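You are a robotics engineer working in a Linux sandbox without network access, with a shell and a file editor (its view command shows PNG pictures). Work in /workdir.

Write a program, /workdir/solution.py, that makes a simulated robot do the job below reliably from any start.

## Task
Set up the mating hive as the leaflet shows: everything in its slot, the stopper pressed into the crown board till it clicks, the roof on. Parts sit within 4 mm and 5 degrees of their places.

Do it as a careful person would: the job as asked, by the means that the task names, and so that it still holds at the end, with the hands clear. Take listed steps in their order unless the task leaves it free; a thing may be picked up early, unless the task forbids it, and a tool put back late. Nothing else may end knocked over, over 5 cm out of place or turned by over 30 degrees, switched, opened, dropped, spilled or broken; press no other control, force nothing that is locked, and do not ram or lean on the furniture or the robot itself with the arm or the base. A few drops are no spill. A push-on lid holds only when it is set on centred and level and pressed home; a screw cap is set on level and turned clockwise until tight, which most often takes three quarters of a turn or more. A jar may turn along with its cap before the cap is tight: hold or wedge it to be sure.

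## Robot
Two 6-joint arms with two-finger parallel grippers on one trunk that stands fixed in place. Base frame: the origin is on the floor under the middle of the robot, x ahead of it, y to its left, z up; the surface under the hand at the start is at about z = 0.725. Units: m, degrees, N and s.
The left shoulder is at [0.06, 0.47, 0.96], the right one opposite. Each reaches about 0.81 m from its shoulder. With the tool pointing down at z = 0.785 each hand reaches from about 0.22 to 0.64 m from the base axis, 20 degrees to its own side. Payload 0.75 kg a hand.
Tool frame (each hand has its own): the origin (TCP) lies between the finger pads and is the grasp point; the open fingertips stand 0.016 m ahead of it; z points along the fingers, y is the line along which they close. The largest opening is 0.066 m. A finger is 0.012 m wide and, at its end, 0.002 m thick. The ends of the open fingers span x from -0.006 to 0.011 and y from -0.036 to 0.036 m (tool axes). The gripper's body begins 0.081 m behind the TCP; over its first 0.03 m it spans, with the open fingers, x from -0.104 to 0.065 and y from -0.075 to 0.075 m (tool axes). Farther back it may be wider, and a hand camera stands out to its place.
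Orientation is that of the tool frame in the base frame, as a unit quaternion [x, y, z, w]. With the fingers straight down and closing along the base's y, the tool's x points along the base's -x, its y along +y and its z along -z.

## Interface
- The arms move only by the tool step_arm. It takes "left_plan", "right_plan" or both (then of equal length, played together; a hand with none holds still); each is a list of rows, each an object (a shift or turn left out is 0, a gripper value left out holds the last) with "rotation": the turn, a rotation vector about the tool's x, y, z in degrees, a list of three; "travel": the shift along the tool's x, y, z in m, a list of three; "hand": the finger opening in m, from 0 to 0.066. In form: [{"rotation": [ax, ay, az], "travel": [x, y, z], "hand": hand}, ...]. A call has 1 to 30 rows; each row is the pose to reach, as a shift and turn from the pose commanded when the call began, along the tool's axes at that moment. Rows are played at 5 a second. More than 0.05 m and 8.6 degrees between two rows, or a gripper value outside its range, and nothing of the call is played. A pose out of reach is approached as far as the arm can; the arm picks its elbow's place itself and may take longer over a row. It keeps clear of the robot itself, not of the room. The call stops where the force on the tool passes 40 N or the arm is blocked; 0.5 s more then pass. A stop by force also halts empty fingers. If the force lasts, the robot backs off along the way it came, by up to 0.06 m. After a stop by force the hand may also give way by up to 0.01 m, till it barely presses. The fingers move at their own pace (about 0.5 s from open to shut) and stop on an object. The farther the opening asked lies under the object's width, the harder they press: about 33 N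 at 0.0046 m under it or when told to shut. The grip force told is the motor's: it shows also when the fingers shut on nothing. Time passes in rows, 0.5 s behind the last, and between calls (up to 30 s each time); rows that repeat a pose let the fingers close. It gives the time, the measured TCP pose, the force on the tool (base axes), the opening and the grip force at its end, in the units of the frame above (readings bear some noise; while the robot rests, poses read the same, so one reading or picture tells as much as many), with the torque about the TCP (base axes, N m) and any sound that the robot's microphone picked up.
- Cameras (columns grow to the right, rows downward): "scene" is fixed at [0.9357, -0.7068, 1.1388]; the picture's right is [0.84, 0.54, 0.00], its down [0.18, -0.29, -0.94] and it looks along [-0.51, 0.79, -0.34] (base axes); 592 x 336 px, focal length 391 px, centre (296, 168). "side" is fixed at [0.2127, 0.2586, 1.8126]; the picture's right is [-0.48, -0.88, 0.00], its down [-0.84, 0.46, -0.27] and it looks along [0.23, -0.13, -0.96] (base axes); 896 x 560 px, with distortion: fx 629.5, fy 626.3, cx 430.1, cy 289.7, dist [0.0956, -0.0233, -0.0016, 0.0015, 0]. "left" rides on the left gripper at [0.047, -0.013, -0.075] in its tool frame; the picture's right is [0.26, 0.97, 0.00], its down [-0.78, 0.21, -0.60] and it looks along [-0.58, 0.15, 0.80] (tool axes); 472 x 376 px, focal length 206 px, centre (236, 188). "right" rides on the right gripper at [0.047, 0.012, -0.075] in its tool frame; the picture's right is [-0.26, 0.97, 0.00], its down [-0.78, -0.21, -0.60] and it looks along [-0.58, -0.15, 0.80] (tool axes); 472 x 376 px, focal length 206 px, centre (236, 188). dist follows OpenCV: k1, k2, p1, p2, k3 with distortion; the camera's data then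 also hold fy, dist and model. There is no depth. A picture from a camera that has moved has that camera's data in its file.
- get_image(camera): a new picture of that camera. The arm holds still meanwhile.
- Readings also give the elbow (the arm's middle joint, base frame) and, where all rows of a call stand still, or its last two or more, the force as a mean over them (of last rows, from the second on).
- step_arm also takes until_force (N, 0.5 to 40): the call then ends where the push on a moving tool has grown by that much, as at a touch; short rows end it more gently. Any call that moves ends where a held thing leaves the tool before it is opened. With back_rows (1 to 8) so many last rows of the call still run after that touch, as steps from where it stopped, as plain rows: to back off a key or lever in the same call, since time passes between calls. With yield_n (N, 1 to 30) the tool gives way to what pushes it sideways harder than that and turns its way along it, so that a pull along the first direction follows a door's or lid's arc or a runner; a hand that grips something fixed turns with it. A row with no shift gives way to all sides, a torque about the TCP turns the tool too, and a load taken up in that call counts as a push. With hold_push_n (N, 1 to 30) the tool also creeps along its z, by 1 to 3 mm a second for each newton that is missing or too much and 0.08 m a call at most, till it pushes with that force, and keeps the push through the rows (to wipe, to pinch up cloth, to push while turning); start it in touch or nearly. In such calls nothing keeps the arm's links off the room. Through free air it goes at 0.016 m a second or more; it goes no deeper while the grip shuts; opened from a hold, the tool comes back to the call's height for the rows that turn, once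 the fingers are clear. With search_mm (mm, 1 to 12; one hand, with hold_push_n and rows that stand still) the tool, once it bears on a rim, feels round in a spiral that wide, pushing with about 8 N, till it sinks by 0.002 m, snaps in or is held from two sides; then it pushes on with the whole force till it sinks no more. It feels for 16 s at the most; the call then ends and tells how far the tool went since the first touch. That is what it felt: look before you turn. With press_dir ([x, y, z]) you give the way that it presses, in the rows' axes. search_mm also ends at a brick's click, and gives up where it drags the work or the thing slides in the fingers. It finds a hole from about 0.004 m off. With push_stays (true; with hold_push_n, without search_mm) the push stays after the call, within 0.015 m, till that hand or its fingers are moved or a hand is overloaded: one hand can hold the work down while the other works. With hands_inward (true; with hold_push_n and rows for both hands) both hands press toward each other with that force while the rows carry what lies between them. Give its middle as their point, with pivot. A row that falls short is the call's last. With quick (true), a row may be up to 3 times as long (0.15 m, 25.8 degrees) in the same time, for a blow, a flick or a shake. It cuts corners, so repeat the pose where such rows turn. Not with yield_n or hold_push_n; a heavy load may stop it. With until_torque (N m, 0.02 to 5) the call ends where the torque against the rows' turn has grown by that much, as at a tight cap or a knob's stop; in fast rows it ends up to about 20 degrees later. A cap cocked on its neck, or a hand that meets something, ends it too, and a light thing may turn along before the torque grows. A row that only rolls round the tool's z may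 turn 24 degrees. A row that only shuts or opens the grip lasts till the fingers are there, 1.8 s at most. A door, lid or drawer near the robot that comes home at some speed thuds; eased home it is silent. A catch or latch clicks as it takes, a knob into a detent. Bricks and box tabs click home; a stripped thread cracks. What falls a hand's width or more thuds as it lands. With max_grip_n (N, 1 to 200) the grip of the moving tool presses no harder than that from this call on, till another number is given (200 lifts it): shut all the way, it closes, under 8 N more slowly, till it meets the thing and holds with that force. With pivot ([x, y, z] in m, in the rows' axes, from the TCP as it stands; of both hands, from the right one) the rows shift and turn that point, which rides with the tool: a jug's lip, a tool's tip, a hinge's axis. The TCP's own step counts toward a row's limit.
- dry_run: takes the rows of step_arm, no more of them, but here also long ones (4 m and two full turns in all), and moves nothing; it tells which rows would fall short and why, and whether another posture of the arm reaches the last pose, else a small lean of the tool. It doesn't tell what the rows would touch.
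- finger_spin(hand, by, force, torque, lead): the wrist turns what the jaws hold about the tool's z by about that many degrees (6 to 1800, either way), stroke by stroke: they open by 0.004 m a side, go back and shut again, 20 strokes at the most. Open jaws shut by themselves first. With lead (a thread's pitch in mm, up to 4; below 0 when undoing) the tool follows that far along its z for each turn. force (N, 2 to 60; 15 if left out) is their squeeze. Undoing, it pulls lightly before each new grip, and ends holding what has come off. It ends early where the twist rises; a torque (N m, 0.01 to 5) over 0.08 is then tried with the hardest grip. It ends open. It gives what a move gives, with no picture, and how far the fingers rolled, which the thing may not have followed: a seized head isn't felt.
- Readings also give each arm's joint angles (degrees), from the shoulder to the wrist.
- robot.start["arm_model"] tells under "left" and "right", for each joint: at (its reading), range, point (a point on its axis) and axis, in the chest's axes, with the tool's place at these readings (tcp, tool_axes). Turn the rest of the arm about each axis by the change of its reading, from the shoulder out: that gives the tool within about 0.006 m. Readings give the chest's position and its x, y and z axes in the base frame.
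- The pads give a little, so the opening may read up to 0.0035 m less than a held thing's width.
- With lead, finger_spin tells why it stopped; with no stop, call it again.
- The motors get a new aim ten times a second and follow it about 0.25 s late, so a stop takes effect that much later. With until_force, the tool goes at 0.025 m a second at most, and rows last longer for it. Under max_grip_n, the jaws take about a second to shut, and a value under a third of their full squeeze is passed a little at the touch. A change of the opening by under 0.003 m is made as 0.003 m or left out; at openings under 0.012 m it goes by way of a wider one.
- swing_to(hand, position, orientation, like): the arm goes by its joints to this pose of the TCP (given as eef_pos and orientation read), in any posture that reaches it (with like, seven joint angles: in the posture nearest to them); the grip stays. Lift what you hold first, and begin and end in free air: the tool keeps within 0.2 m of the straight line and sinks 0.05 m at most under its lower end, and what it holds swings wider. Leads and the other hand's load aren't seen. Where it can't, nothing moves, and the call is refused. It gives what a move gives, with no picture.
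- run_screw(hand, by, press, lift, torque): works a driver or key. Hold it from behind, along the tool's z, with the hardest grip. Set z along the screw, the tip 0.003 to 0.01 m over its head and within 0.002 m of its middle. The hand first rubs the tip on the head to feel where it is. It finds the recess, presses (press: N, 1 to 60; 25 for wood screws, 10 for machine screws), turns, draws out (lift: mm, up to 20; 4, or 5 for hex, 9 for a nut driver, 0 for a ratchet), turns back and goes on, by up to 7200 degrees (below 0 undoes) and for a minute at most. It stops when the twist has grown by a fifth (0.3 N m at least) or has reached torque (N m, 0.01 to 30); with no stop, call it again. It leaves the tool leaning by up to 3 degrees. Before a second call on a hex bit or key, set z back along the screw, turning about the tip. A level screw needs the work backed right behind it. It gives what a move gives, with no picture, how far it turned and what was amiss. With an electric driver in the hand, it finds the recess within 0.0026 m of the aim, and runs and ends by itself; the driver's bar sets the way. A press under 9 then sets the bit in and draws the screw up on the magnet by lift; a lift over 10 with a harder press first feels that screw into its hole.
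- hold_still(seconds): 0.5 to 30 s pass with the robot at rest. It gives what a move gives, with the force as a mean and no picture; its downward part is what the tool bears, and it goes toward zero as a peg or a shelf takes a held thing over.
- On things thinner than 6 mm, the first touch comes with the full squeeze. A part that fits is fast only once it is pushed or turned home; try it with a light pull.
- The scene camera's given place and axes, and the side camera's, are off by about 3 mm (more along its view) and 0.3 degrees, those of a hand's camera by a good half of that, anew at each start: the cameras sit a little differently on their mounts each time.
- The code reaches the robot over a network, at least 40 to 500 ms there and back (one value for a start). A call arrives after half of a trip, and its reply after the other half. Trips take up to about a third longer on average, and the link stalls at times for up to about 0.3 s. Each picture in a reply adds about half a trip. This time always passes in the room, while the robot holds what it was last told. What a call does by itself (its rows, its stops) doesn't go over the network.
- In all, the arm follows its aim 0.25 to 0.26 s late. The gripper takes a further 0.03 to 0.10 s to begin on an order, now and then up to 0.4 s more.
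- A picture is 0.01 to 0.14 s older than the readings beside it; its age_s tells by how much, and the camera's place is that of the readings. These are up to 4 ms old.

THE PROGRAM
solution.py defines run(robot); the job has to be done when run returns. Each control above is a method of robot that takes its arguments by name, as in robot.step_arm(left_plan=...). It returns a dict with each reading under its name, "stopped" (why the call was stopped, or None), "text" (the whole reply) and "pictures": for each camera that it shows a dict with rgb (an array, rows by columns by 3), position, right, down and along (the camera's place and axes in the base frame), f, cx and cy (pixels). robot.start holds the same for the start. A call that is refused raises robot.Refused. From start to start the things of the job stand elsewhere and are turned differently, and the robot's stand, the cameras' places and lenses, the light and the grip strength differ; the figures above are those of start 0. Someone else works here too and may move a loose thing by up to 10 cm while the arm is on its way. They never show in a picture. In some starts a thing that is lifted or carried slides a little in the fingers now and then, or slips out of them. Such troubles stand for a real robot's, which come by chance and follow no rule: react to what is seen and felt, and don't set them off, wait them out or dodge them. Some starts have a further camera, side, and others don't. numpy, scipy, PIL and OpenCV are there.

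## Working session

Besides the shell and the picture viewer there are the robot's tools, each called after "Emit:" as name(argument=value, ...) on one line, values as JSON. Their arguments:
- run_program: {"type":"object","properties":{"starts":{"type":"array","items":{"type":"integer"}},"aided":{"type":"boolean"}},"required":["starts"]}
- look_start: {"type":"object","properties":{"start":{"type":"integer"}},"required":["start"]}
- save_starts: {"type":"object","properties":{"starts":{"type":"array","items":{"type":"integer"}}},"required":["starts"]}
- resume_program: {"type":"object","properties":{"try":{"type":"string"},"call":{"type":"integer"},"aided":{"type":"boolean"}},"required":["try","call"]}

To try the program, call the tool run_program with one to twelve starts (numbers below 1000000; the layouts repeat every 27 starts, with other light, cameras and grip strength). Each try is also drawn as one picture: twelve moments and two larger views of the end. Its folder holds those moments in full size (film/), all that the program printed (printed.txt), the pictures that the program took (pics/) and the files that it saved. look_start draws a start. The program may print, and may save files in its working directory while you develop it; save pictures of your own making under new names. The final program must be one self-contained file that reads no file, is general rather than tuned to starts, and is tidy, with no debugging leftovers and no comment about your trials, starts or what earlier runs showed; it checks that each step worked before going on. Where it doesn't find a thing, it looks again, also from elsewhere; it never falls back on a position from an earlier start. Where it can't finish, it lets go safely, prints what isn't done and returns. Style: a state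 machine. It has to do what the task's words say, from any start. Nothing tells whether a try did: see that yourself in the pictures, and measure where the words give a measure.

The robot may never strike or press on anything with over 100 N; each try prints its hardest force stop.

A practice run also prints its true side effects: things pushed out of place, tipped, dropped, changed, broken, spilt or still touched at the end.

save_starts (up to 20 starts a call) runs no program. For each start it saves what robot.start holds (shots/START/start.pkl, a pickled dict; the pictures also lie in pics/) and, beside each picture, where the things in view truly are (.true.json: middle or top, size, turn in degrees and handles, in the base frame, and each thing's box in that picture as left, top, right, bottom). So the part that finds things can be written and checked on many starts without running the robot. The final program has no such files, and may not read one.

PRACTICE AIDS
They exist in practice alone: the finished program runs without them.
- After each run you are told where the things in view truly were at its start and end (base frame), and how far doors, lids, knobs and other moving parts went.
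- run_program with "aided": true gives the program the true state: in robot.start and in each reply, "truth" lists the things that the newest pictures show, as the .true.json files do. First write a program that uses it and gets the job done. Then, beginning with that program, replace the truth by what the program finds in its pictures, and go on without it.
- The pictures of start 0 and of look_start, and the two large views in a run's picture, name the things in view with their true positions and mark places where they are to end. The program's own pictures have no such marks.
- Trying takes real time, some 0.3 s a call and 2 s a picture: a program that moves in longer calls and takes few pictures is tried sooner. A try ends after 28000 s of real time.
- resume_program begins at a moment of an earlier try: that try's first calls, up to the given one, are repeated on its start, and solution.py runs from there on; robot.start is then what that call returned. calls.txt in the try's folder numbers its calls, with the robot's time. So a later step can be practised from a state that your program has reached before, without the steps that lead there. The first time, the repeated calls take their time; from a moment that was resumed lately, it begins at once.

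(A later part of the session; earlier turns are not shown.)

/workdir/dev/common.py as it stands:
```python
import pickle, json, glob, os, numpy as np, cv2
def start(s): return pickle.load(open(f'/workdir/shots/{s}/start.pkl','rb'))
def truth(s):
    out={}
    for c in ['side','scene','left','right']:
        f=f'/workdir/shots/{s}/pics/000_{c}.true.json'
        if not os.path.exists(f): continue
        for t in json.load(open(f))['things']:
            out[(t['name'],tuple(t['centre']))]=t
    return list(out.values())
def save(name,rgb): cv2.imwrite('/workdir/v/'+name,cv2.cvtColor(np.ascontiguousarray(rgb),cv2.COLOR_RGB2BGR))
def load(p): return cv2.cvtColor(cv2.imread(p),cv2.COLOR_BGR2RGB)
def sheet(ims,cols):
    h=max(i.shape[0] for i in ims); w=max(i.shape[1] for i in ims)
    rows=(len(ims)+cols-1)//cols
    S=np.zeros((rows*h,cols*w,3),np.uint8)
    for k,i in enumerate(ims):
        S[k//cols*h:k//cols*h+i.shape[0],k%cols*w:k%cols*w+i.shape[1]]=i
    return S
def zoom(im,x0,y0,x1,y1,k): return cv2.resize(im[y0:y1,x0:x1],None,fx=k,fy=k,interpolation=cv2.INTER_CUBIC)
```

View /workdir/v/a.png

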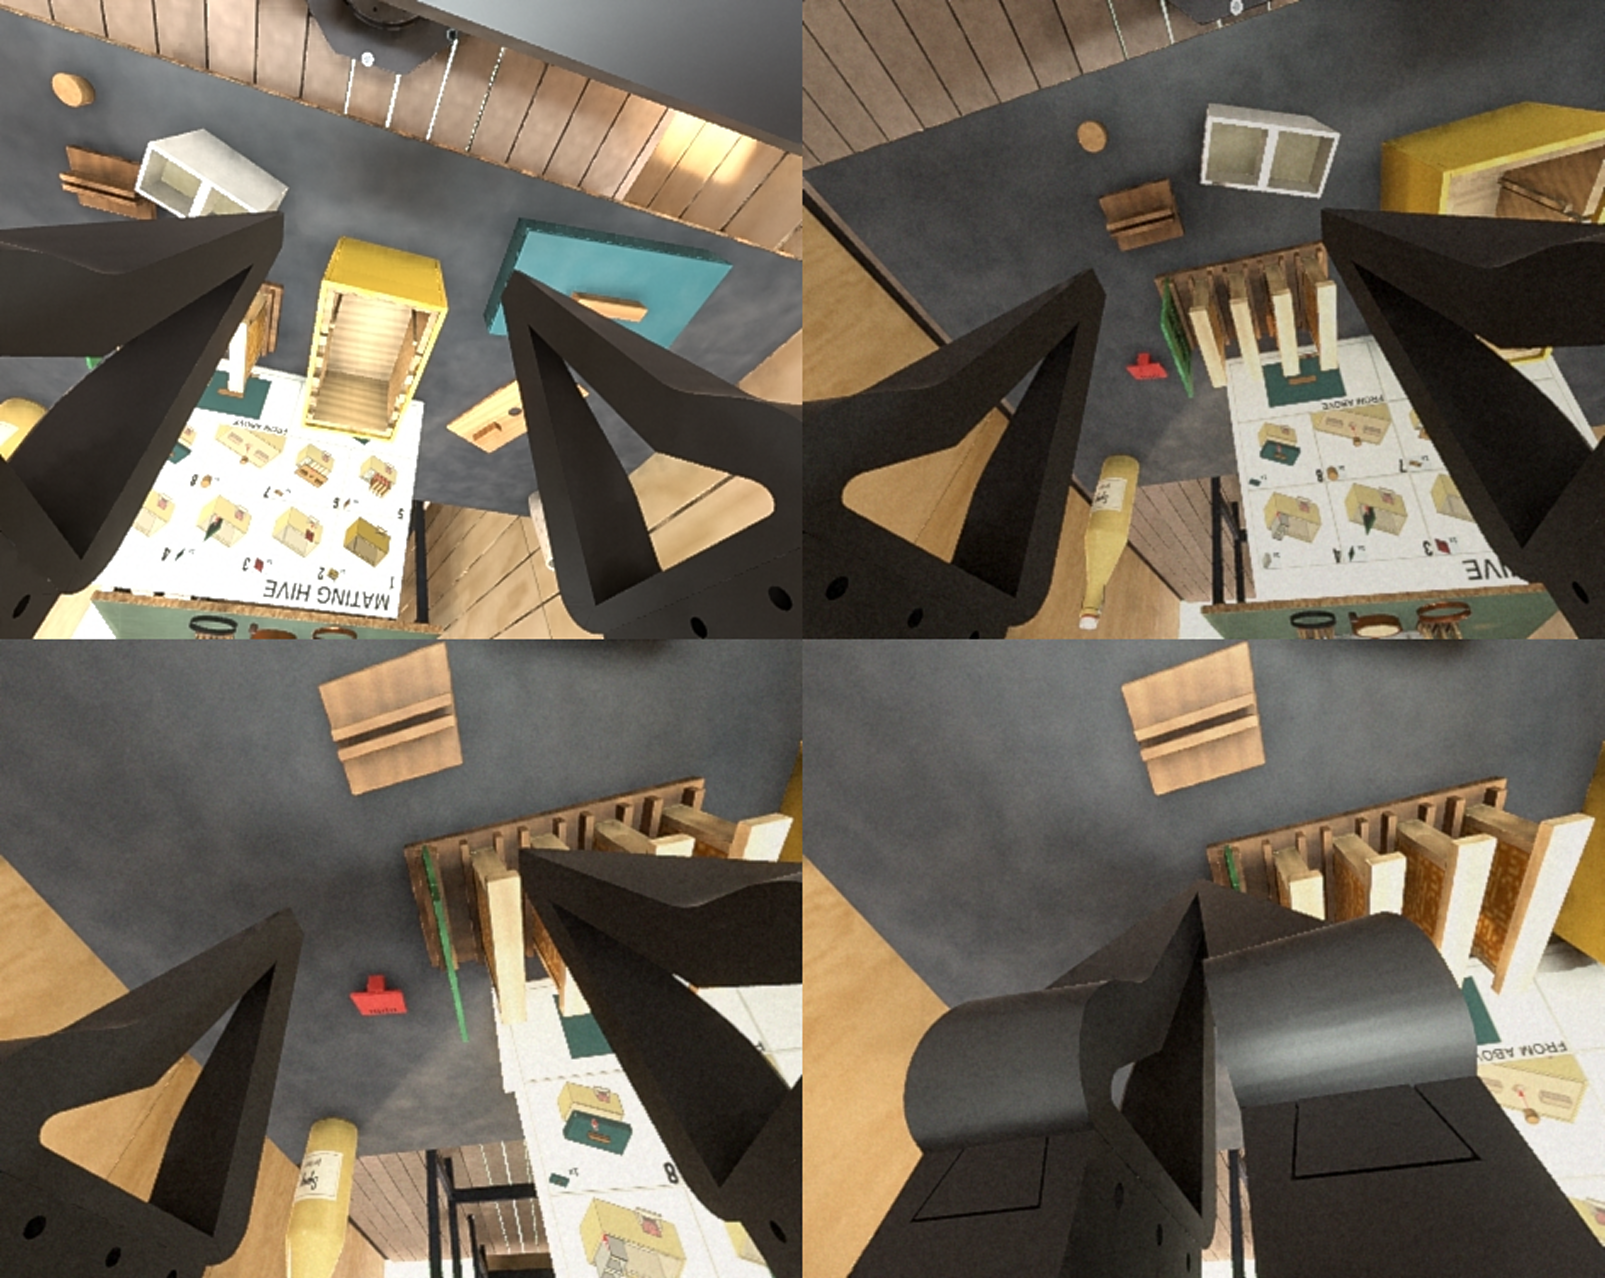

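```bash
cd /workdir/dev; cat > kin.py <<'E'
import numpy as np, math
from scipy.spatial.transform import Rotation as Rot
def rot(v):
    return Rot.from_rotvec(v).as_matrix()
def Rx(d): return rot([math.radians(d),0,0])
def Ry(d): return rot([0,math.radians(d),0])
def Rz(d): return rot([0,0,math.radians(d)])
def pose(p=(0,0,0),R=None):
    T=np.eye(4); T[:3,3]=p
    if R is not None: T[:3,:3]=R
    return T
def inv(T):
    return pose(-T[:3,:3].T@T[:3,3],T[:3,:3].T)
def rv(R): return Rot.from_matrix(R).as_rotvec()
DOWN=np.diag([-1.,1,-1])
SH={'left':np.array([.06,.47,.96]),'right':np.array([.06,-.47,.96])}
L1=math.hypot(.3,.06); A1=math.atan2(.06,.3); L2=.3; L3=.1997
LIM=np.array([[-175,175],[-104,70],[2,178],[-175,175],[-105,126],[-175,175]],float)
SG={'left':np.array([-1,1,1,-1,1,-1.]),'right':np.array([1,1,1,1,1,1.])}
FL=Rz(0)
def fk(h,q):
    q=np.array(q)*SG[h]
    R1=Rz(q[0]); R2=R1@Ry(q[1]); e=SH[h]+R2@[.06,0,.3]; R3=R2@Ry(q[2]); w=e+R3@[0,0,L2]
    R=R3@Rz(q[3])@Ry(q[4])@Rz(q[5])
    return pose(w+R[:,2]*L3,R),e,w
def ik(h,T):
    R=T[:3,:3]; w=T[:3,3]-R[:,2]*L3-SH[h]
    r=math.hypot(w[0],w[1]); d=math.hypot(r,w[2])
    if d>L1+L2-1e-4 or d<0.1: return []
    q0=math.atan2(w[1],w[0])
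    a=math.acos((L1*L1+d*d-L2*L2)/(2*L1*d)); b=math.acos((L2*L2+d*d-L1*L1)/(2*L2*d))
    phi=math.atan2(r,w[2]); q1=phi-a-A1; q2=phi+b-q1
    M=(rot([0,0,q0])@rot([0,q1+q2,0])).T@R
    out=[]
    for s in (1,-1):
        q4=s*math.acos(max(-1,min(1,M[2,2]))); q3=math.atan2(s*M[1,2],s*M[0,2]); q5=math.atan2(s*M[2,1],-s*M[2,0])
        q=np.degrees([q0,q1,q2,q3,q4,q5])*SG[h]
        if np.all(q>=LIM[:,0]) and np.all(q<=LIM[:,1]): out.append(q)
    return out
def readT(r,h): return pose(r[h+'_eef_pos'],Rot.from_quat(r[h+'_orientation']).as_matrix())
def readq(r,h):
    q=r[h+'_joint angles']; return np.array(q[:2]+q[3:])
def camT(p): return pose(p['position'],Rot.from_matrix(np.array([p['right'],p['down'],p['along']]).T).as_matrix())
E
python3 -c "
from common import *; from kin import *
np.set_printoptions(precision=4,suppress=True)
for s in (0,1,9,14):
  d=start(s)
  for h in ('left','right'):
    T=readT(d,h); q=readq(d,h); F=fk(h,q)[0]
    print(s,h,(F-T)[:3,3],np.degrees(rv(F[:3,:3].T@T[:3,:3])),q,ik(h,T))
    C=inv(T)@camT(d['pictures'][h]); print('   cam',C[:3,3],np.degrees(rv(C[:3,:3])))
print(start(9)['arm_model'])
"
```

```text
0 left [ 0.0001 -0.0005 -0.0003] [ 0.0637 -0.042  -0.0709] [60.1 12.  72.1  0.  96.9 59.8] [array([60.0744, 11.8465, 72.2644, -0.0048, 96.813 , 59.8447])]
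   cam [ 0.0466 -0.0114 -0.0755] [-31.1728 -23.9577  72.4605]
0 right [0.0006 0.0002 0.0002] [0.0872 0.0264 0.0711] [52.7 20.5 64.1  0.  96.3 52.4] [array([52.762 , 20.446 , 64.2313, -0.0314, 96.3079, 52.5297])]
   cam [ 0.0476  0.0131 -0.0745] [-25.7282 -33.3029 100.8228]
1 left [ 0.0004 -0.0004  0.0001] [-0.1283 -0.0315  0.0482] [54.6 29.1 64.4  0.1 87.4 54.3] [array([54.6563, 29.0363, 64.5185,  0.0004, 87.4309, 54.3125])]
   cam [ 0.0464 -0.0115 -0.0754] [-31.1051 -23.9827  72.4658]
1 right [ 0.0002  0.0005 -0.0002] [-0.0554 -0.0903  0.0855] [39.   0.4 87.1  0.  93.5 38.8] [array([38.9627,  0.2452, 87.2453, -0.0141, 93.4043, 38.8474])]
   cam [ 0.0473  0.0133 -0.0747] [-25.6986 -33.4022 100.8189]
9 left [ 0.     -0.0002 -0.    ] [ 0.0663 -0.0375 -0.0708] [ 60.4  15.9  63.7   0.  101.4  60.1] [array([ 60.3917,  15.8029,  63.8366,   0.0004, 101.2844,  60.1626])]
   cam [ 0.0472 -0.0133 -0.0754] [-31.2499 -23.8971  72.4315]
9 right [ 0.0004 -0.0004  0.0007] [0.0412 0.0728 0.0303] [-48.    3.9 103.2   0.   74.5 -47.8] [array([-47.9658,   3.8445, 103.4094,  -0.0837,  74.3646, -47.7129])]
   cam [ 0.047   0.012  -0.0751] [-25.8515 -33.2335 100.7854]
14 left [-0.0001 -0.0006  0.0004] [-0.0559 -0.0444 -0.0568] [56.2 36.  52.8  0.  92.1 55.8] [array([56.1807, 35.8922, 53.074 , -0.0684, 91.9552, 55.8351])]
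   cam [ 0.0463 -0.0126 -0.0756] [-31.1435 -23.9873  72.3667]
14 right [ 0.0003 -0.     -0.0001] [-0.0432 -0.1001 -0.0144] [38.1 -3.2 89.4  0.  94.8 38. ] [array([38.1474, -3.3094, 89.5037, -0.0269, 94.7003, 38.0308])]
   cam [ 0.0465  0.0131 -0.0748] [-25.7659 -33.4672 100.7741]
{'left': {'at': [60.39, 15.94, 0.0, 63.67, 0.04, 101.38, 60.12], 'range': [[-175.0, 175.0], [-104.0, 70.0], [0.0, 0.0], [2.0, 178.0], [-175.0, 175.0], [-105.0, 126.0], [-175.0, 175.0]], 'point': [[0.06, 0.47, -0.0481], [0.06, 0.47, 0.0], [0.06, 0.47, 0.0], [0.129, 0.3486, 0.2721], [0.2262, 0.1776, 0.3082], [0.2748, 0.092, 0.3262], [0.2738, 0.0936, 0.2215]], 'axis': [[0.0, 0.0, -1.0], [0.8694, 0.494, 0.0], [0.0, 0.0, 0.0], [0.8694, 0.494, 0.0], [-0.4859, 0.8552, -0.1803], [0.8695, 0.4939, -0.0007], [0.0091, -0.0147, 0.9999]], 'slides': [False, False, False, False, False, False, False], 'tcp': [0.273, 0.095, 0.1265], 'tool_axes': [[-1.0, 0.004, 0.0084], [0.0042, 0.9999, 0.0146], [-0.0083, 0.0147, -0.9999]]}, 'right': {'at': [-48.0, 3.95, 0.0, 103.24, -0.04, 74.5, -47.84], 'range': [[-175.0, 175.0], [-104.0, 70.0], [0.0, 0.0], [2.0, 178.0], [-175.0, 175.0], [-105.0, 126.0], [-175.0, 175.0]], 'point': [[0.06, -0.47, -0.048], [0.06, -0.47, 0.0], [0.06, -0.47, 0.0], [0.1136, -0.5295, 0.2952], [0.2414, -0.6715, 0.2361], [0.3054, -0.7425, 0.2065], [0.3032, -0.7402, 0.1018]], 'axis': [[0.0, 0.0, 1.0], [0.7431, 0.6692, 0.0], [0.0, 0.0, 0.0], [0.7431, 0.6692, 0.0], [0.6393, -0.7099, -0.2955], [0.743, 0.6693, -0.0006], [-0.0202, 0.0215, -0.9996]], 'slides': [False, False, False, False, False, False, False], 'tcp': [0.3014, -0.7382, 0.0069], 'tool_axes': [[-0.9998, 0.0032, 0.0194], [0.0036, 0.9998, 0.0214], [-0.0194, 0.0215, -0.9996]]}}
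```

```bash
cd /workdir/dev; python3 -c "
from common import *; from kin import *
np.set_printoptions(precision=4,suppress=True,linewidth=200)
for h in ('left','right'):
  P=[];V=[]
  for s in range(40):
    d=start(s);C=inv(readT(d,h))@camT(d['pictures'][h]);P.append(C[:3,3]);V.append(C[:3,:3])
  Rm=Rot.from_matrix(V).mean()
  print(h,np.mean(P,0),np.std(P,0),Rm.as_matrix(),np.degrees((Rm.inv()*Rot.from_matrix(V)).as_rotvec().std(0)))
  st=np.array([start(s)['pictures'][h]['rgb'] for s in range(40)])
  if h=='right': save('b.png',sheet([zoom(st[s],150,110,340,200,3) for s in range(12)],3))
  save(h+'_avg.png',cv2.resize(np.hstack([np.clip(st.mean(0)*2,0,255).astype(np.uint8),np.clip(st.std(0)*4,0,255).astype(np.uint8)]),None,fx=2,fy=2,interpolation=cv2.INTER_CUBIC))
"
```

```text
left [ 0.0471 -0.0125 -0.0755] [0.0007 0.0008 0.0002] [[ 0.2565 -0.7758 -0.5765]
 [ 0.9665  0.2058  0.1531]
 [-0.0001 -0.5965  0.8026]] [0.0668 0.0533 0.0589]
right [ 0.0471  0.0126 -0.0746] [0.0006 0.0006 0.0002] [[-0.2562 -0.7757 -0.5767]
 [ 0.9666 -0.2055 -0.153 ]
 [ 0.0002 -0.5966  0.8025]] [0.0672 0.0657 0.0663]
```

View /workdir/v/right_avg.png

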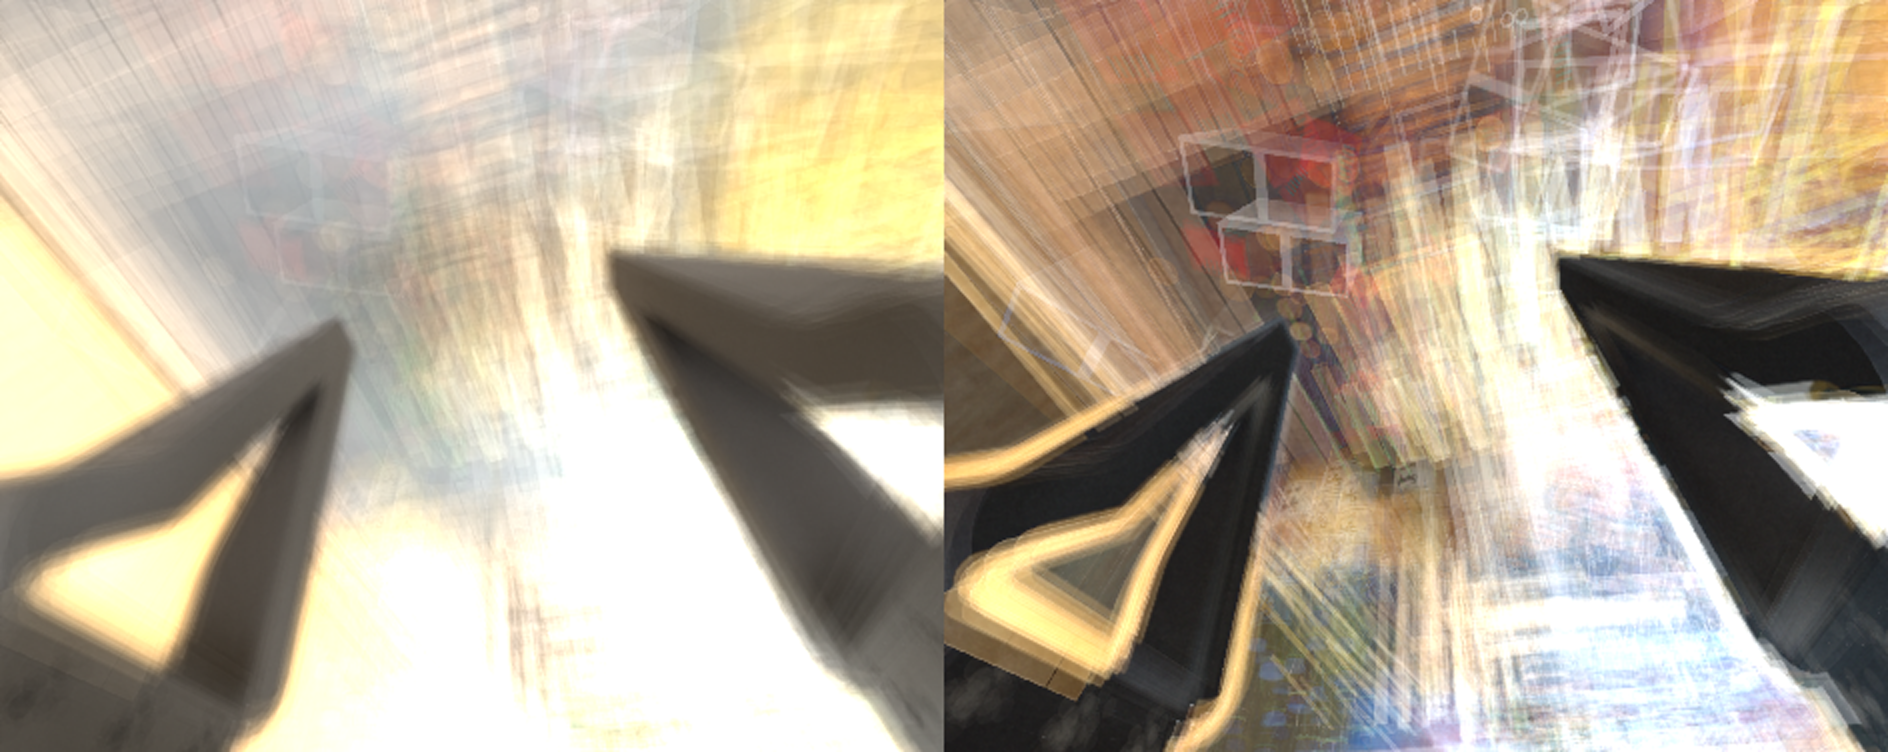

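View /workdir/v/b.png

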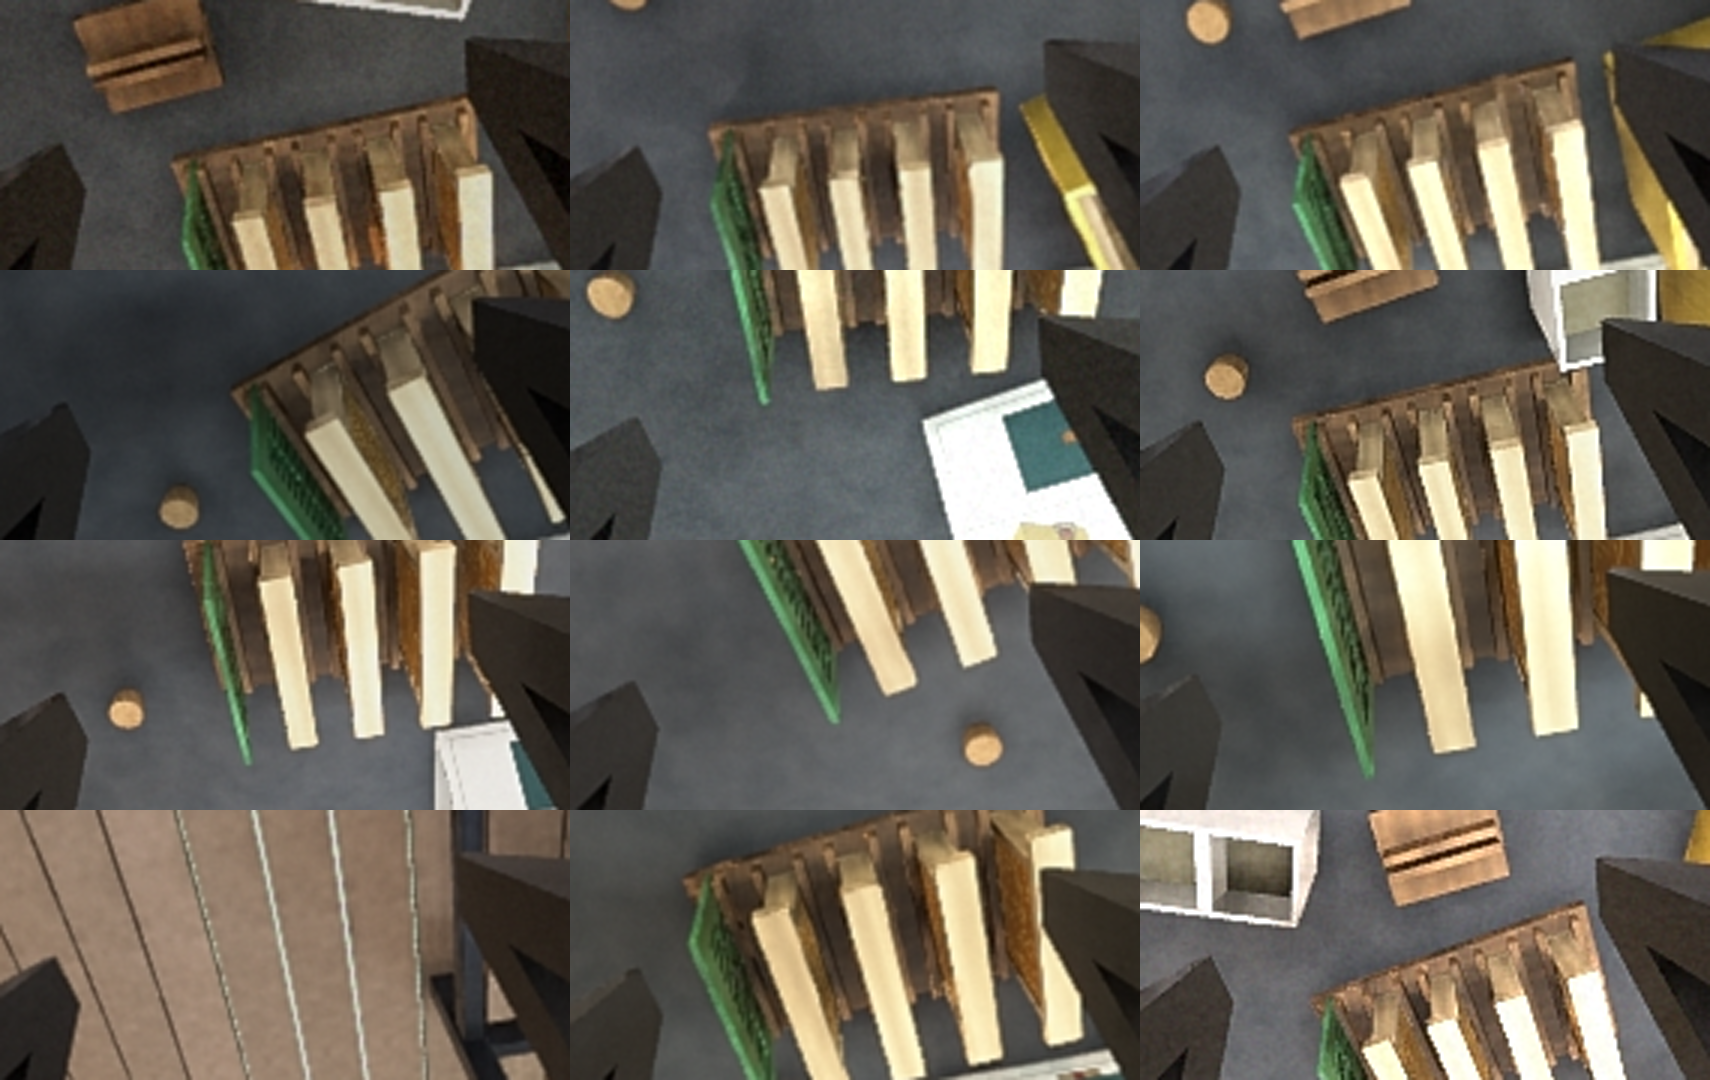

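```bash
cd /workdir/dev; cat > ex.py <<'E'
from kin import *
import pickle, json
CAM={'left':pose([.0471,-.0125,-.0755],Rot.from_matrix([[.2565,-.7758,-.5765],[.9665,.2058,.1531],[0,-.5965,.8026]]).as_matrix()),
     'right':pose([.0471,.0126,-.0746],Rot.from_matrix([[-.2562,-.7757,-.5767],[.9666,-.2055,-.153],[0,-.5966,.8025]]).as_matrix())}
def thing(tr,name,k=0):
    t=[t for t in tr if t['name']==name][k]
    return pose([t['centre'][0],t['centre'][1],t['foot_top_z'][0]],Rz(t['yaw']))
class Ex:
    def __init__(s,robot):
        s.r=robot; s.last=robot.start; s.cmd={h:readT(robot.start,h) for h in('left','right')}; s.log=[]
    def swing(s,h,T):
        try:
            s.last=s.r.swing_to(hand=h,position=T[:3,3].tolist(),orientation=Rot.from_matrix(T[:3,:3]).as_quat().tolist())
        except s.r.Refused as e:
            print('refused',e); return False
        s.cmd[h]=T.copy(); 
        if s.last['stopped']: print('stopped',s.last['stopped'])
        return True
    def move(s,h,T,speed=.03,hand=None,extra=0,**kw):
        D=inv(s.cmd[h])@T; v=np.degrees(rv(D[:3,:3])); n=max(1,int(math.ceil(max(np.linalg.norm(D[:3,3])/speed,np.linalg.norm(v)/7))))
        if n+extra>30:
            s.move(h,s.cmd[h]@pose(D[:3,3]/2,rot(np.radians(v/2))),speed,hand); return s.move(h,T,speed,hand,extra,**kw)
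        rows=[{'travel':(D[:3,3]*min(i,n)/n).tolist(),'rotation':(v*min(i,n)/n).tolist()} for i in range(1,n+1+extra)]
        if hand is not None: rows[0]['hand']=hand
        s.last=s.r.step_arm(**{h+'_plan':rows},**kw); s.cmd[h]=T.copy()
        if s.last['stopped']: print('stopped',s.last['stopped'])
        return s.last
    def grip(s,h,w,**kw):
        s.last=s.r.step_arm(**{h+'_plan':[{'hand':w}]*3},**kw); return s.last
    def at(s,h): return readT(s.last,h)
    def shot(s,c,tag=''):
        r=s.r.get_image(camera=c)
        s.log.append(dict(cam=c,tag=tag,pic=r['pictures'][c],truth=r.get('truth'),read={k:v for k,v in s.last.items() if k not in('pictures','text','truth')},cmd=dict(s.cmd)))
        return r
    def dump(s): pickle.dump(s.log,open('log.pkl','wb'))
E
cat > ../solution.py <<'E'
import sys; sys.path.insert(0,'/workdir/dev')
from ex import *
def run(robot):
    e=Ex(robot); tr=robot.start['truth']; H=thing(tr,'mating hive')
    print(H)
    e.swing('right',pose([.3,-.45,1.05],DOWN))
    h='left'
    # views of the hive
    def view(p,yaw,tilt,tag):
        T=H@pose(p,Rz(yaw)@Ry(-tilt)@DOWN)
        if not ik(h,T): print('no',tag); return
        up=e.cmd[h].copy(); up[2,3]=max(up[2,3],.98)
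        if ik(h,up): e.move(h,up)
        U=T.copy(); U[2,3]=max(U[2,3],.97)
        if not ik(h,U): U[2,3]=max(T[2,3],.93)
        if not e.swing(h,U): return
        e.move(h,T,extra=2); e.shot(h,tag); e.shot('side',tag)
        print(tag,(inv(T)@e.at(h))[:3,3],readq(e.last,h))
    for yaw in (0,90,-90,180):
        view([0,0,.2],yaw,-20,'top%d'%yaw)
    for x in (-.07,0,.07):
        for yaw in (90,-90):
            view([x,0,.145],yaw,0,'slots%d_%.2f'%(yaw,x))
    for yaw in (0,180):
        view([0,0,.145],yaw,0,'len%d'%yaw)
        view([0,-.09,.135],yaw,0,'frontlen%d'%yaw)
    view([-.015,-.085,.135],90,0,'front')
    view([-.015,-.085,.135],-90,0,'frontb')
    e.dump()
E
```

```text
(no output)
```

Emit:
run_program(starts=[8,6], aided=true)

```text
start 8: the program ran to its end; ended at 122 s after 81 calls; force stops 0; side effects: none; picture: runs/004_start8/film.png
truly, at the start (base frame, m): mating hive middle [0.374, 0.144, 0.784], turned -161.0 degrees; fondant feeder middle [0.265, -0.043, 0.773], turned -74.0 degrees; comb frame middle [0.435, -0.038, 0.781], turned -94.0 degrees; comb frame middle [0.432, -0.082, 0.781], turned -94.0 degrees; comb frame middle [0.429, -0.126, 0.781], turned -94.0 degrees; comb frame middle [0.426, -0.17, 0.781], turned -94.0 degrees; queen excluder middle [0.424, -0.21, 0.786], turned -94.0 degrees; entrance slide middle [0.258, -0.318, 0.73], turned -104.0 degrees; crown board middle [0.459, 0.429, 0.736], turned 82.0 degrees; hive roof middle [0.281, 0.457, 0.758], turned -84.0 degrees; stopper middle [0.421, -0.33, 0.736], turned 58.0 degrees; frame holder middle [0.43, -0.121, 0.738], turned -94.0 degrees; slide holder middle [0.31, -0.15, 0.741], turned 0.0 degrees
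truly, at the end (base frame, m): mating hive middle [0.46, 0.144, 0.784], turned -160.0 degrees; fondant feeder middle [0.265, -0.043, 0.773], turned -74.0 degrees; comb frame middle [0.435, -0.038, 0.781], turned -94.0 degrees; comb frame middle [0.432, -0.082, 0.781], turned -94.0 degrees; comb frame middle [0.429, -0.126, 0.781], turned -94.0 degrees; comb frame middle [0.426, -0.17, 0.781], turned -94.0 degrees; queen excluder middle [0.424, -0.21, 0.786], turned -94.0 degrees; entrance slide middle [0.258, -0.318, 0.73], turned -104.0 degrees; crown board middle [0.459, 0.429, 0.736], turned 82.0 degrees; hive roof middle [0.281, 0.457, 0.758], turned -84.0 degrees; stopper middle [0.421, -0.33, 0.736], turned 58.0 degrees; frame holder middle [0.43, -0.121, 0.738], turned -94.0 degrees; leaflet middle [0.725, 0.115, 0.858], turned -76.0 degrees; slide holder middle [0.31, -0.15, 0.741], turned 0.0 degrees
[[-0.94551858  0.32556815  0.          0.374     ]
 [-0.32556815 -0.94551858 -0.          0.144     ]
 [-0.          0.          1.          0.725     ]
 [ 0.          0.          0.          1.        ]]
top0 [-0.0021572  -0.0005829   0.00187529] [ 54.6  18.5  94.  -21.5  63.7 -97.6]
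top90 [ 0.00019851 -0.00157482  0.00134927] [ 49.4  35.2  66.4  -7.4  97.5 -21.7]
top-90 [-0.00183968  0.00169881  0.00241653] [ 42.2  12.2 103.5  12.4  47.9 144. ]
top180 [-0.00010869  0.00108198  0.00230163] [38.9 29.  77.  16.6 85.7 54.8]
slots90_-0.07 [ 0.00071834 -0.00174764  0.0028    ] [ 38.7  32.3  80.3   0.1  68.3 -32.4]
slots-90_-0.07 [-0.00026567  0.00074013  0.0024    ] [3.860e+01 3.220e+01 8.020e+01 1.000e-01 6.810e+01 1.474e+02]
slots90_0.00 [0.00065874 0.00054411 0.0017    ] [ 46.   26.2  90.5   0.   63.8 -24.6]
slots-90_0.00 [-0.0002511  -0.00019222  0.0021    ] [4.600e+01 2.620e+01 9.060e+01 1.000e-01 6.350e+01 1.548e+02]
slots90_0.07 [-0.00045477  0.00067502  0.0027    ] [ 54.5  22.4  97.2   0.   61.  -16.2]
slots-90_0.07 [-0.00120388  0.00076334  0.0019    ] [5.460e+01 2.180e+01 9.780e+01 1.000e-01 6.060e+01 1.632e+02]
len0 [-0.00223357 -0.00119213  0.0027    ] [  46.3   26.    91.     0.    63.5 -114.8]
frontlen0 [-0.00088449  0.00011498  0.0013    ] [  40.4   14.4  111.8    0.    54.2 -120.6]
len180 [-0.00050843  0.00024798  0.0014    ] [46.  26.1 90.6  0.  63.6 65.2]
frontlen180 [ 0.00038541 -0.00081563  0.0008    ] [ 40.4  14.3 111.8   0.   54.1  59.4]
front [ 0.00065713 -0.00084139  0.0004    ] [ 38.8  16.  109.2   0.   55.2 -32.2]
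frontb [-0.0010059   0.00093282  0.0018    ] [3.870e+01 1.620e+01 1.091e+02 1.000e-01 5.520e+01 1.474e+02]

start 6: the program ran to its end; ended at 67 s after 57 calls; force stops 0; side effects: none; picture: runs/004_start6/film.png
truly, at the start (base frame, m): mating hive middle [0.354, 0.055, 0.784], turned 28.0 degrees; fondant feeder middle [0.248, -0.155, 0.773], turned -87.0 degrees; comb frame middle [0.477, -0.127, 0.781], turned -93.0 degrees; comb frame middle [0.475, -0.171, 0.781], turned -93.0 degrees; comb frame middle [0.473, -0.215, 0.781], turned -93.0 degrees; comb frame middle [0.471, -0.259, 0.781], turned -93.0 degrees; queen excluder middle [0.469, -0.299, 0.786], turned -93.0 degrees; entrance slide middle [0.268, -0.355, 0.73], turned 151.0 degrees; crown board middle [0.524, 0.316, 0.736], turned -90.0 degrees; hive roof middle [0.308, 0.359, 0.758], turned -80.0 degrees; stopper middle [0.524, -0.397, 0.736], turned 123.0 degrees; slide holder middle [0.31, -0.25, 0.741], turned 0.0 degrees; frame holder middle [0.473, -0.21, 0.738], turned -93.0 degrees
truly, at the end (base frame, m): mating hive middle [0.354, 0.055, 0.784], turned 28.0 degrees; fondant feeder middle [0.248, -0.155, 0.773], turned -87.0 degrees; comb frame middle [0.477, -0.127, 0.781], turned -93.0 degrees; comb frame middle [0.475, -0.171, 0.781], turned -93.0 degrees; comb frame middle [0.473, -0.215, 0.781], turned -93.0 degrees; comb frame middle [0.471, -0.259, 0.781], turned -93.0 degrees; queen excluder middle [0.469, -0.299, 0.786], turned -93.0 degrees; entrance slide middle [0.268, -0.355, 0.73], turned 151.0 degrees; crown board middle [0.524, 0.316, 0.736], turned -90.0 degrees; hive roof middle [0.308, 0.359, 0.758], turned -80.0 degrees; stopper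 middle [0.524, -0.397, 0.736], turned 123.0 degrees; frame holder middle [0.473, -0.21, 0.738], turned -93.0 degrees; slide holder middle [0.31, -0.25, 0.741], turned 0.0 degrees; leaflet middle [0.724, 0.049, 0.858], turned -93.0 degrees
[[ 0.88294759 -0.46947156  0.          0.354     ]
 [ 0.46947156  0.88294759  0.          0.055     ]
 [ 0.          0.          1.          0.725     ]
 [ 0.          0.          0.          1.        ]]
top0 [-0.00326487  0.00076106  0.00381332] [47.2 37.  63.6 19.  85.5 72.8]
top90 [-0.00291111 -0.00040358  0.00266507] [ 53.5  20.6  90.9   3.9  49.2 169.5]
top-90 [-0.00040142  0.00030968  0.00591971] [ 55.4  54.7  31.3  -2.3 115.   -7. ]
top180 [-0.00085829 -0.00098244  0.00256089] [ 62.3  33.3  69.8 -20.1  78.6 -85.6]
no slots90_-0.07
slots-90_-0.07 [0.00104285 0.00158098 0.0032    ] [62.5 35.9 74.  -0.3 71.   0.5]
slots90_0.00 [-0.00202863  0.00062021  0.0022    ] [ 54.7  36.2  73.2   0.   71.1 172.5]
slots-90_0.00 [ 0.00188219 -0.00013179  0.0036    ] [54.7 36.6 72.7  0.  71.7 -7.1]
slots90_0.07 [-0.00266898  0.00153273  0.0032    ] [4.710e+01 3.900e+01 6.830e+01 1.000e-01 7.330e+01 1.648e+02]
slots-90_0.07 [ 0.00188207 -0.0004788   0.0035    ] [ 47.1  39.4  67.6  -0.1  73.9 -14.8]
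len0 [-0.00083945  0.00136577  0.003     ] [54.6 36.4 73.   0.  71.  82.3]
no frontlen0
len180 [ 0.00048067 -0.00133002  0.0029    ] [ 54.6  36.2  73.2  -0.1  70.8 -97.3]
no frontlen180
no front
refused it found no way there; nothing moved
```

```bash
cd /workdir/dev; python3 -c "
from common import *
L=pickle.load(open('../runs/004_start8/log.pkl','rb'))
for l in L:
  if l['cam']=='left': print(l['tag'],l['read']['clock'],[(t['centre'],t['yaw']) for t in l['truth'] if t['name']=='mating hive'])
ims=[l['pic']['rgb'] for l in L if l['cam']=='left']
save('a.png',sheet(ims,4))
"
```

```text
top0 7.6 [([0.374, 0.144, 0.784], -161.0)]
top90 13.6 [([0.374, 0.144, 0.784], -161.0)]
top-90 20.9 [([0.374, 0.144, 0.784], -161.0)]
top180 27.2 [([0.374, 0.144, 0.784], -161.0)]
slots90_-0.07 33.8 [([0.46, 0.144, 0.784], -160.0)]
slots-90_-0.07 42.1 [([0.46, 0.144, 0.784], -160.0)]
slots90_0.00 50.2 [([0.46, 0.144, 0.784], -160.0)]
slots-90_0.00 58.5 [([0.46, 0.144, 0.784], -160.0)]
slots90_0.07 66.6 [([0.46, 0.144, 0.784], -160.0)]
slots-90_0.07 74.8 [([0.46, 0.144, 0.784], -160.0)]
len0 84.1 [([0.46, 0.144, 0.784], -160.0)]
frontlen0 90.5 [([0.46, 0.144, 0.784], -160.0)]
len180 98.8 [([0.46, 0.144, 0.784], -160.0)]
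frontlen180 105.2 [([0.46, 0.144, 0.784], -160.0)]
front 112.5 [([0.46, 0.144, 0.784], -160.0)]
frontb 120.6 [([0.46, 0.144, 0.784], -160.0)]
```

View /workdir/v/a.png

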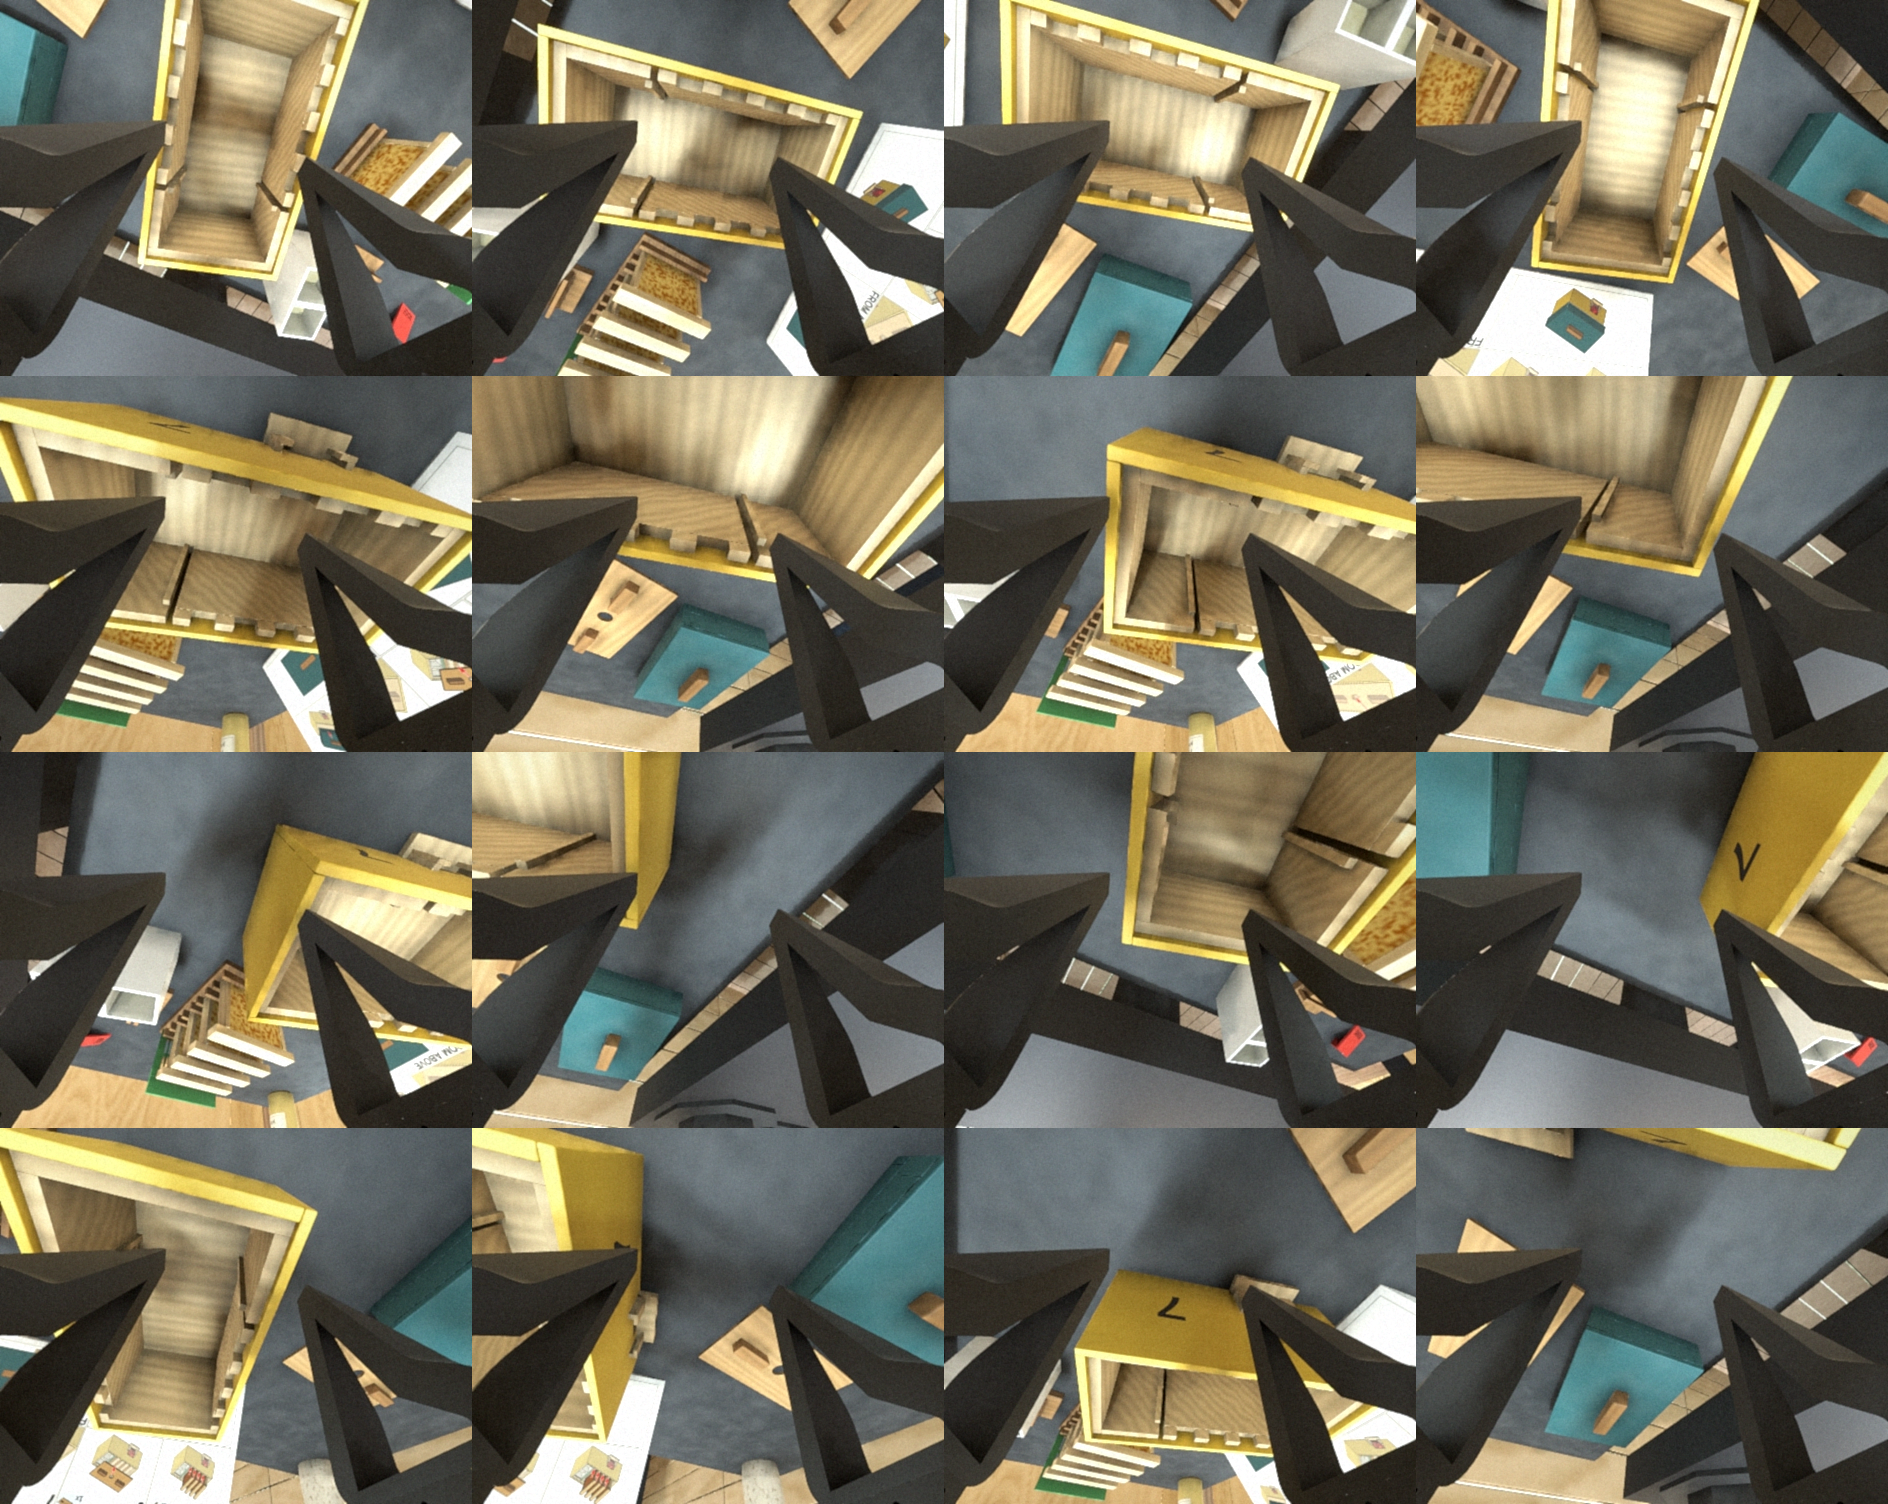

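```bash
cd /workdir/dev; cat >> ex.py <<'E'

def grid(x,y,z,n=(3,3,2)):
    return np.array(np.meshgrid(np.linspace(*x,n[0]),np.linspace(*y,n[1]),np.linspace(*z,n[2]))).reshape(3,-1).T
GP=np.vstack([grid((-.006,.011),(-.036,.036),(0,.016),(2,2,2)),grid((-.025,.025),(-.055,.055),(-.06,-.04),(2,2,2)),grid((-.104,.065),(-.075,.075),(-.12,-.081),(7,6,2)),grid((-.04,.04),(-.05,.05),(-.25,-.14),(3,3,3))])
def boxes(tr):
    B=[]
    for t in tr:
        s=np.array(t['size'])/2; c=np.array(t['centre'])
        if t['name']=='entrance slide': s=np.array([.035,.035,.02])
        B.append((pose(c,Rz(t['yaw'])),s))
    B.append((pose([.5,0,.6]),np.array([2,2,.125])))
    B.append((pose([0,0,.85]),np.array([.17,.7,.05])))
    return B
def clear(T,B):
    P=GP@T[:3,:3].T+T[:3,3]; m=9
    for X,s in B:
        q=np.abs((P-X[:3,3])@X[:3,:3])-s
        m=min(m,(np.linalg.norm(np.maximum(q,0),axis=1)+np.minimum(q.max(1),0)).min())
    return m
def lookat(h,target,frm,B,pix=(236,100),margin=.018):
    """camera at frm, target at the pixel pix; best roll"""
    d=np.array(target)-frm; d/=np.linalg.norm(d)
    ray=CAM[h][:3,:3]@np.array([(pix[0]-236)/205.7,(pix[1]-188)/205.7,1]); ray/=np.linalg.norm(ray)
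    R0=Rot.align_vectors([d],[ray])[0].as_matrix(); best=None
    for a in range(0,360,10):
        R=rot(d*math.radians(a))@R0; T=pose(frm-R@CAM[h][:3,3],R)
        q=ik(h,T)
        if not q or q[0][2]<25 or abs(q[0][4])<15: continue
        c=clear(T,B); 
        if c<margin: continue
        sc=min(c,.04)-abs(q[0][3])*1e-4-abs(q[0][5])*2e-5
        if best is None or sc>best[0]: best=(sc,T)
    return None if best is None else best[1]
def visit(e,h,T,tag,cams=None):
    up=e.cmd[h].copy(); up[2,3]=max(up[2,3],.96)
    if not ik(h,up): up[:2,3]+=(SH[h][:2]-up[:2,3])*.08
    if up[2,3]>e.cmd[h][2,3]: e.move(h,up)
    U=T.copy(); U[2,3]=max(U[2,3],.96)
    if not ik(h,U): U[:2,3]+=(SH[h][:2]-U[:2,3])*.08
    if not e.swing(h,U): return
    e.move(h,T,extra=2,hand=.066)
    for c in cams or [h]: r=e.shot(c,tag)
    print(tag,(inv(T)@e.at(h))[:3,3].round(4),readq(e.last,h))
    return r
E
cat > ../solution.py <<'E'
import sys; sys.path.insert(0,'/workdir/dev')
from ex import *
def run(robot):
    e=Ex(robot); tr=robot.start['truth']
    def fresh():
        nonlocal tr
        t=robot.get_image(camera='side')['truth']; names={x['name'] for x in t}
        tr=t+[x for x in tr if x['name'] not in names]
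    def view(h,name,tp,az,el,dist,k=0):
        fresh()
        X=thing(tr,name,k); 
        if name=='entrance slide': X[2,3]=.725
        B=boxes(tr)
        t=(X@[*tp,1])[:3]; dv=X[:3,:3]@Rz(az)@Ry(-el)@[1,0,0]
        for d in (dist,dist+.015,dist+.03,dist+.05):
            T=lookat(h,t,t+dv*d,B)
            if T is not None: break
        tag='%s_%d_%d_%d'%(name.replace(' ',''),az,el,d*1000)
        if T is None: print('no',tag); return
        visit(e,h,T,tag)
    e.swing('right',pose([.3,-.6,1.05],DOWN))
    for az,el in ((-90,80),(-90,60),(-90,40),(-90,25),(-130,45),(-50,45),(-150,30),(-30,30),(-170,55),(-10,55)):
        view('left','mating hive',[-.02,-.065,.03],az,el,.11)
    for az,el in ((-90,90),(-90,60),(-90,40),(0,60),(180,60)):
        view('left','mating hive',[.05,.055,.10],az,el,.09)
        view('left','mating hive',[-.05,.055,.10],az,el,.09)
    for az,el in ((0,85),(90,45),(0,40),(-90,45),(180,40)):
        view('left','hive roof',[0,0,.04],az,el,.2)
        view('left','crown board',[0,0,.01],az,el,.17)
    visit(e,'left',pose([.3,.5,1.05],DOWN),'park')
    for az,el in ((0,88),(90,45),(0,40),(-90,45),(180,40),(45,30),(135,30),(-45,30),(-135,30)):
        view('right','entrance slide',[0,0,.01],az,el,.1)
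    for az,el in ((0,88),(90,45),(0,40),(-90,45),(180,40)):
        view('right','stopper',[0,0,.01],az,el,.1)
        view('right','slide holder',[0,0,.01],az,el,.11)
        view('right','fondant feeder',[0,0,.07],az,el,.13)
    for az,el in ((0,88),(0,50),(0,30),(-90,30),(-90,60),(-45,35),(90,40)):
        view('right','queen excluder',[0,0,.05],az,el,.14)
        view('right','frame holder',[-.06,0,.05],az+180,el,.15)
    e.dump()
E
```

```text
(no output)
```

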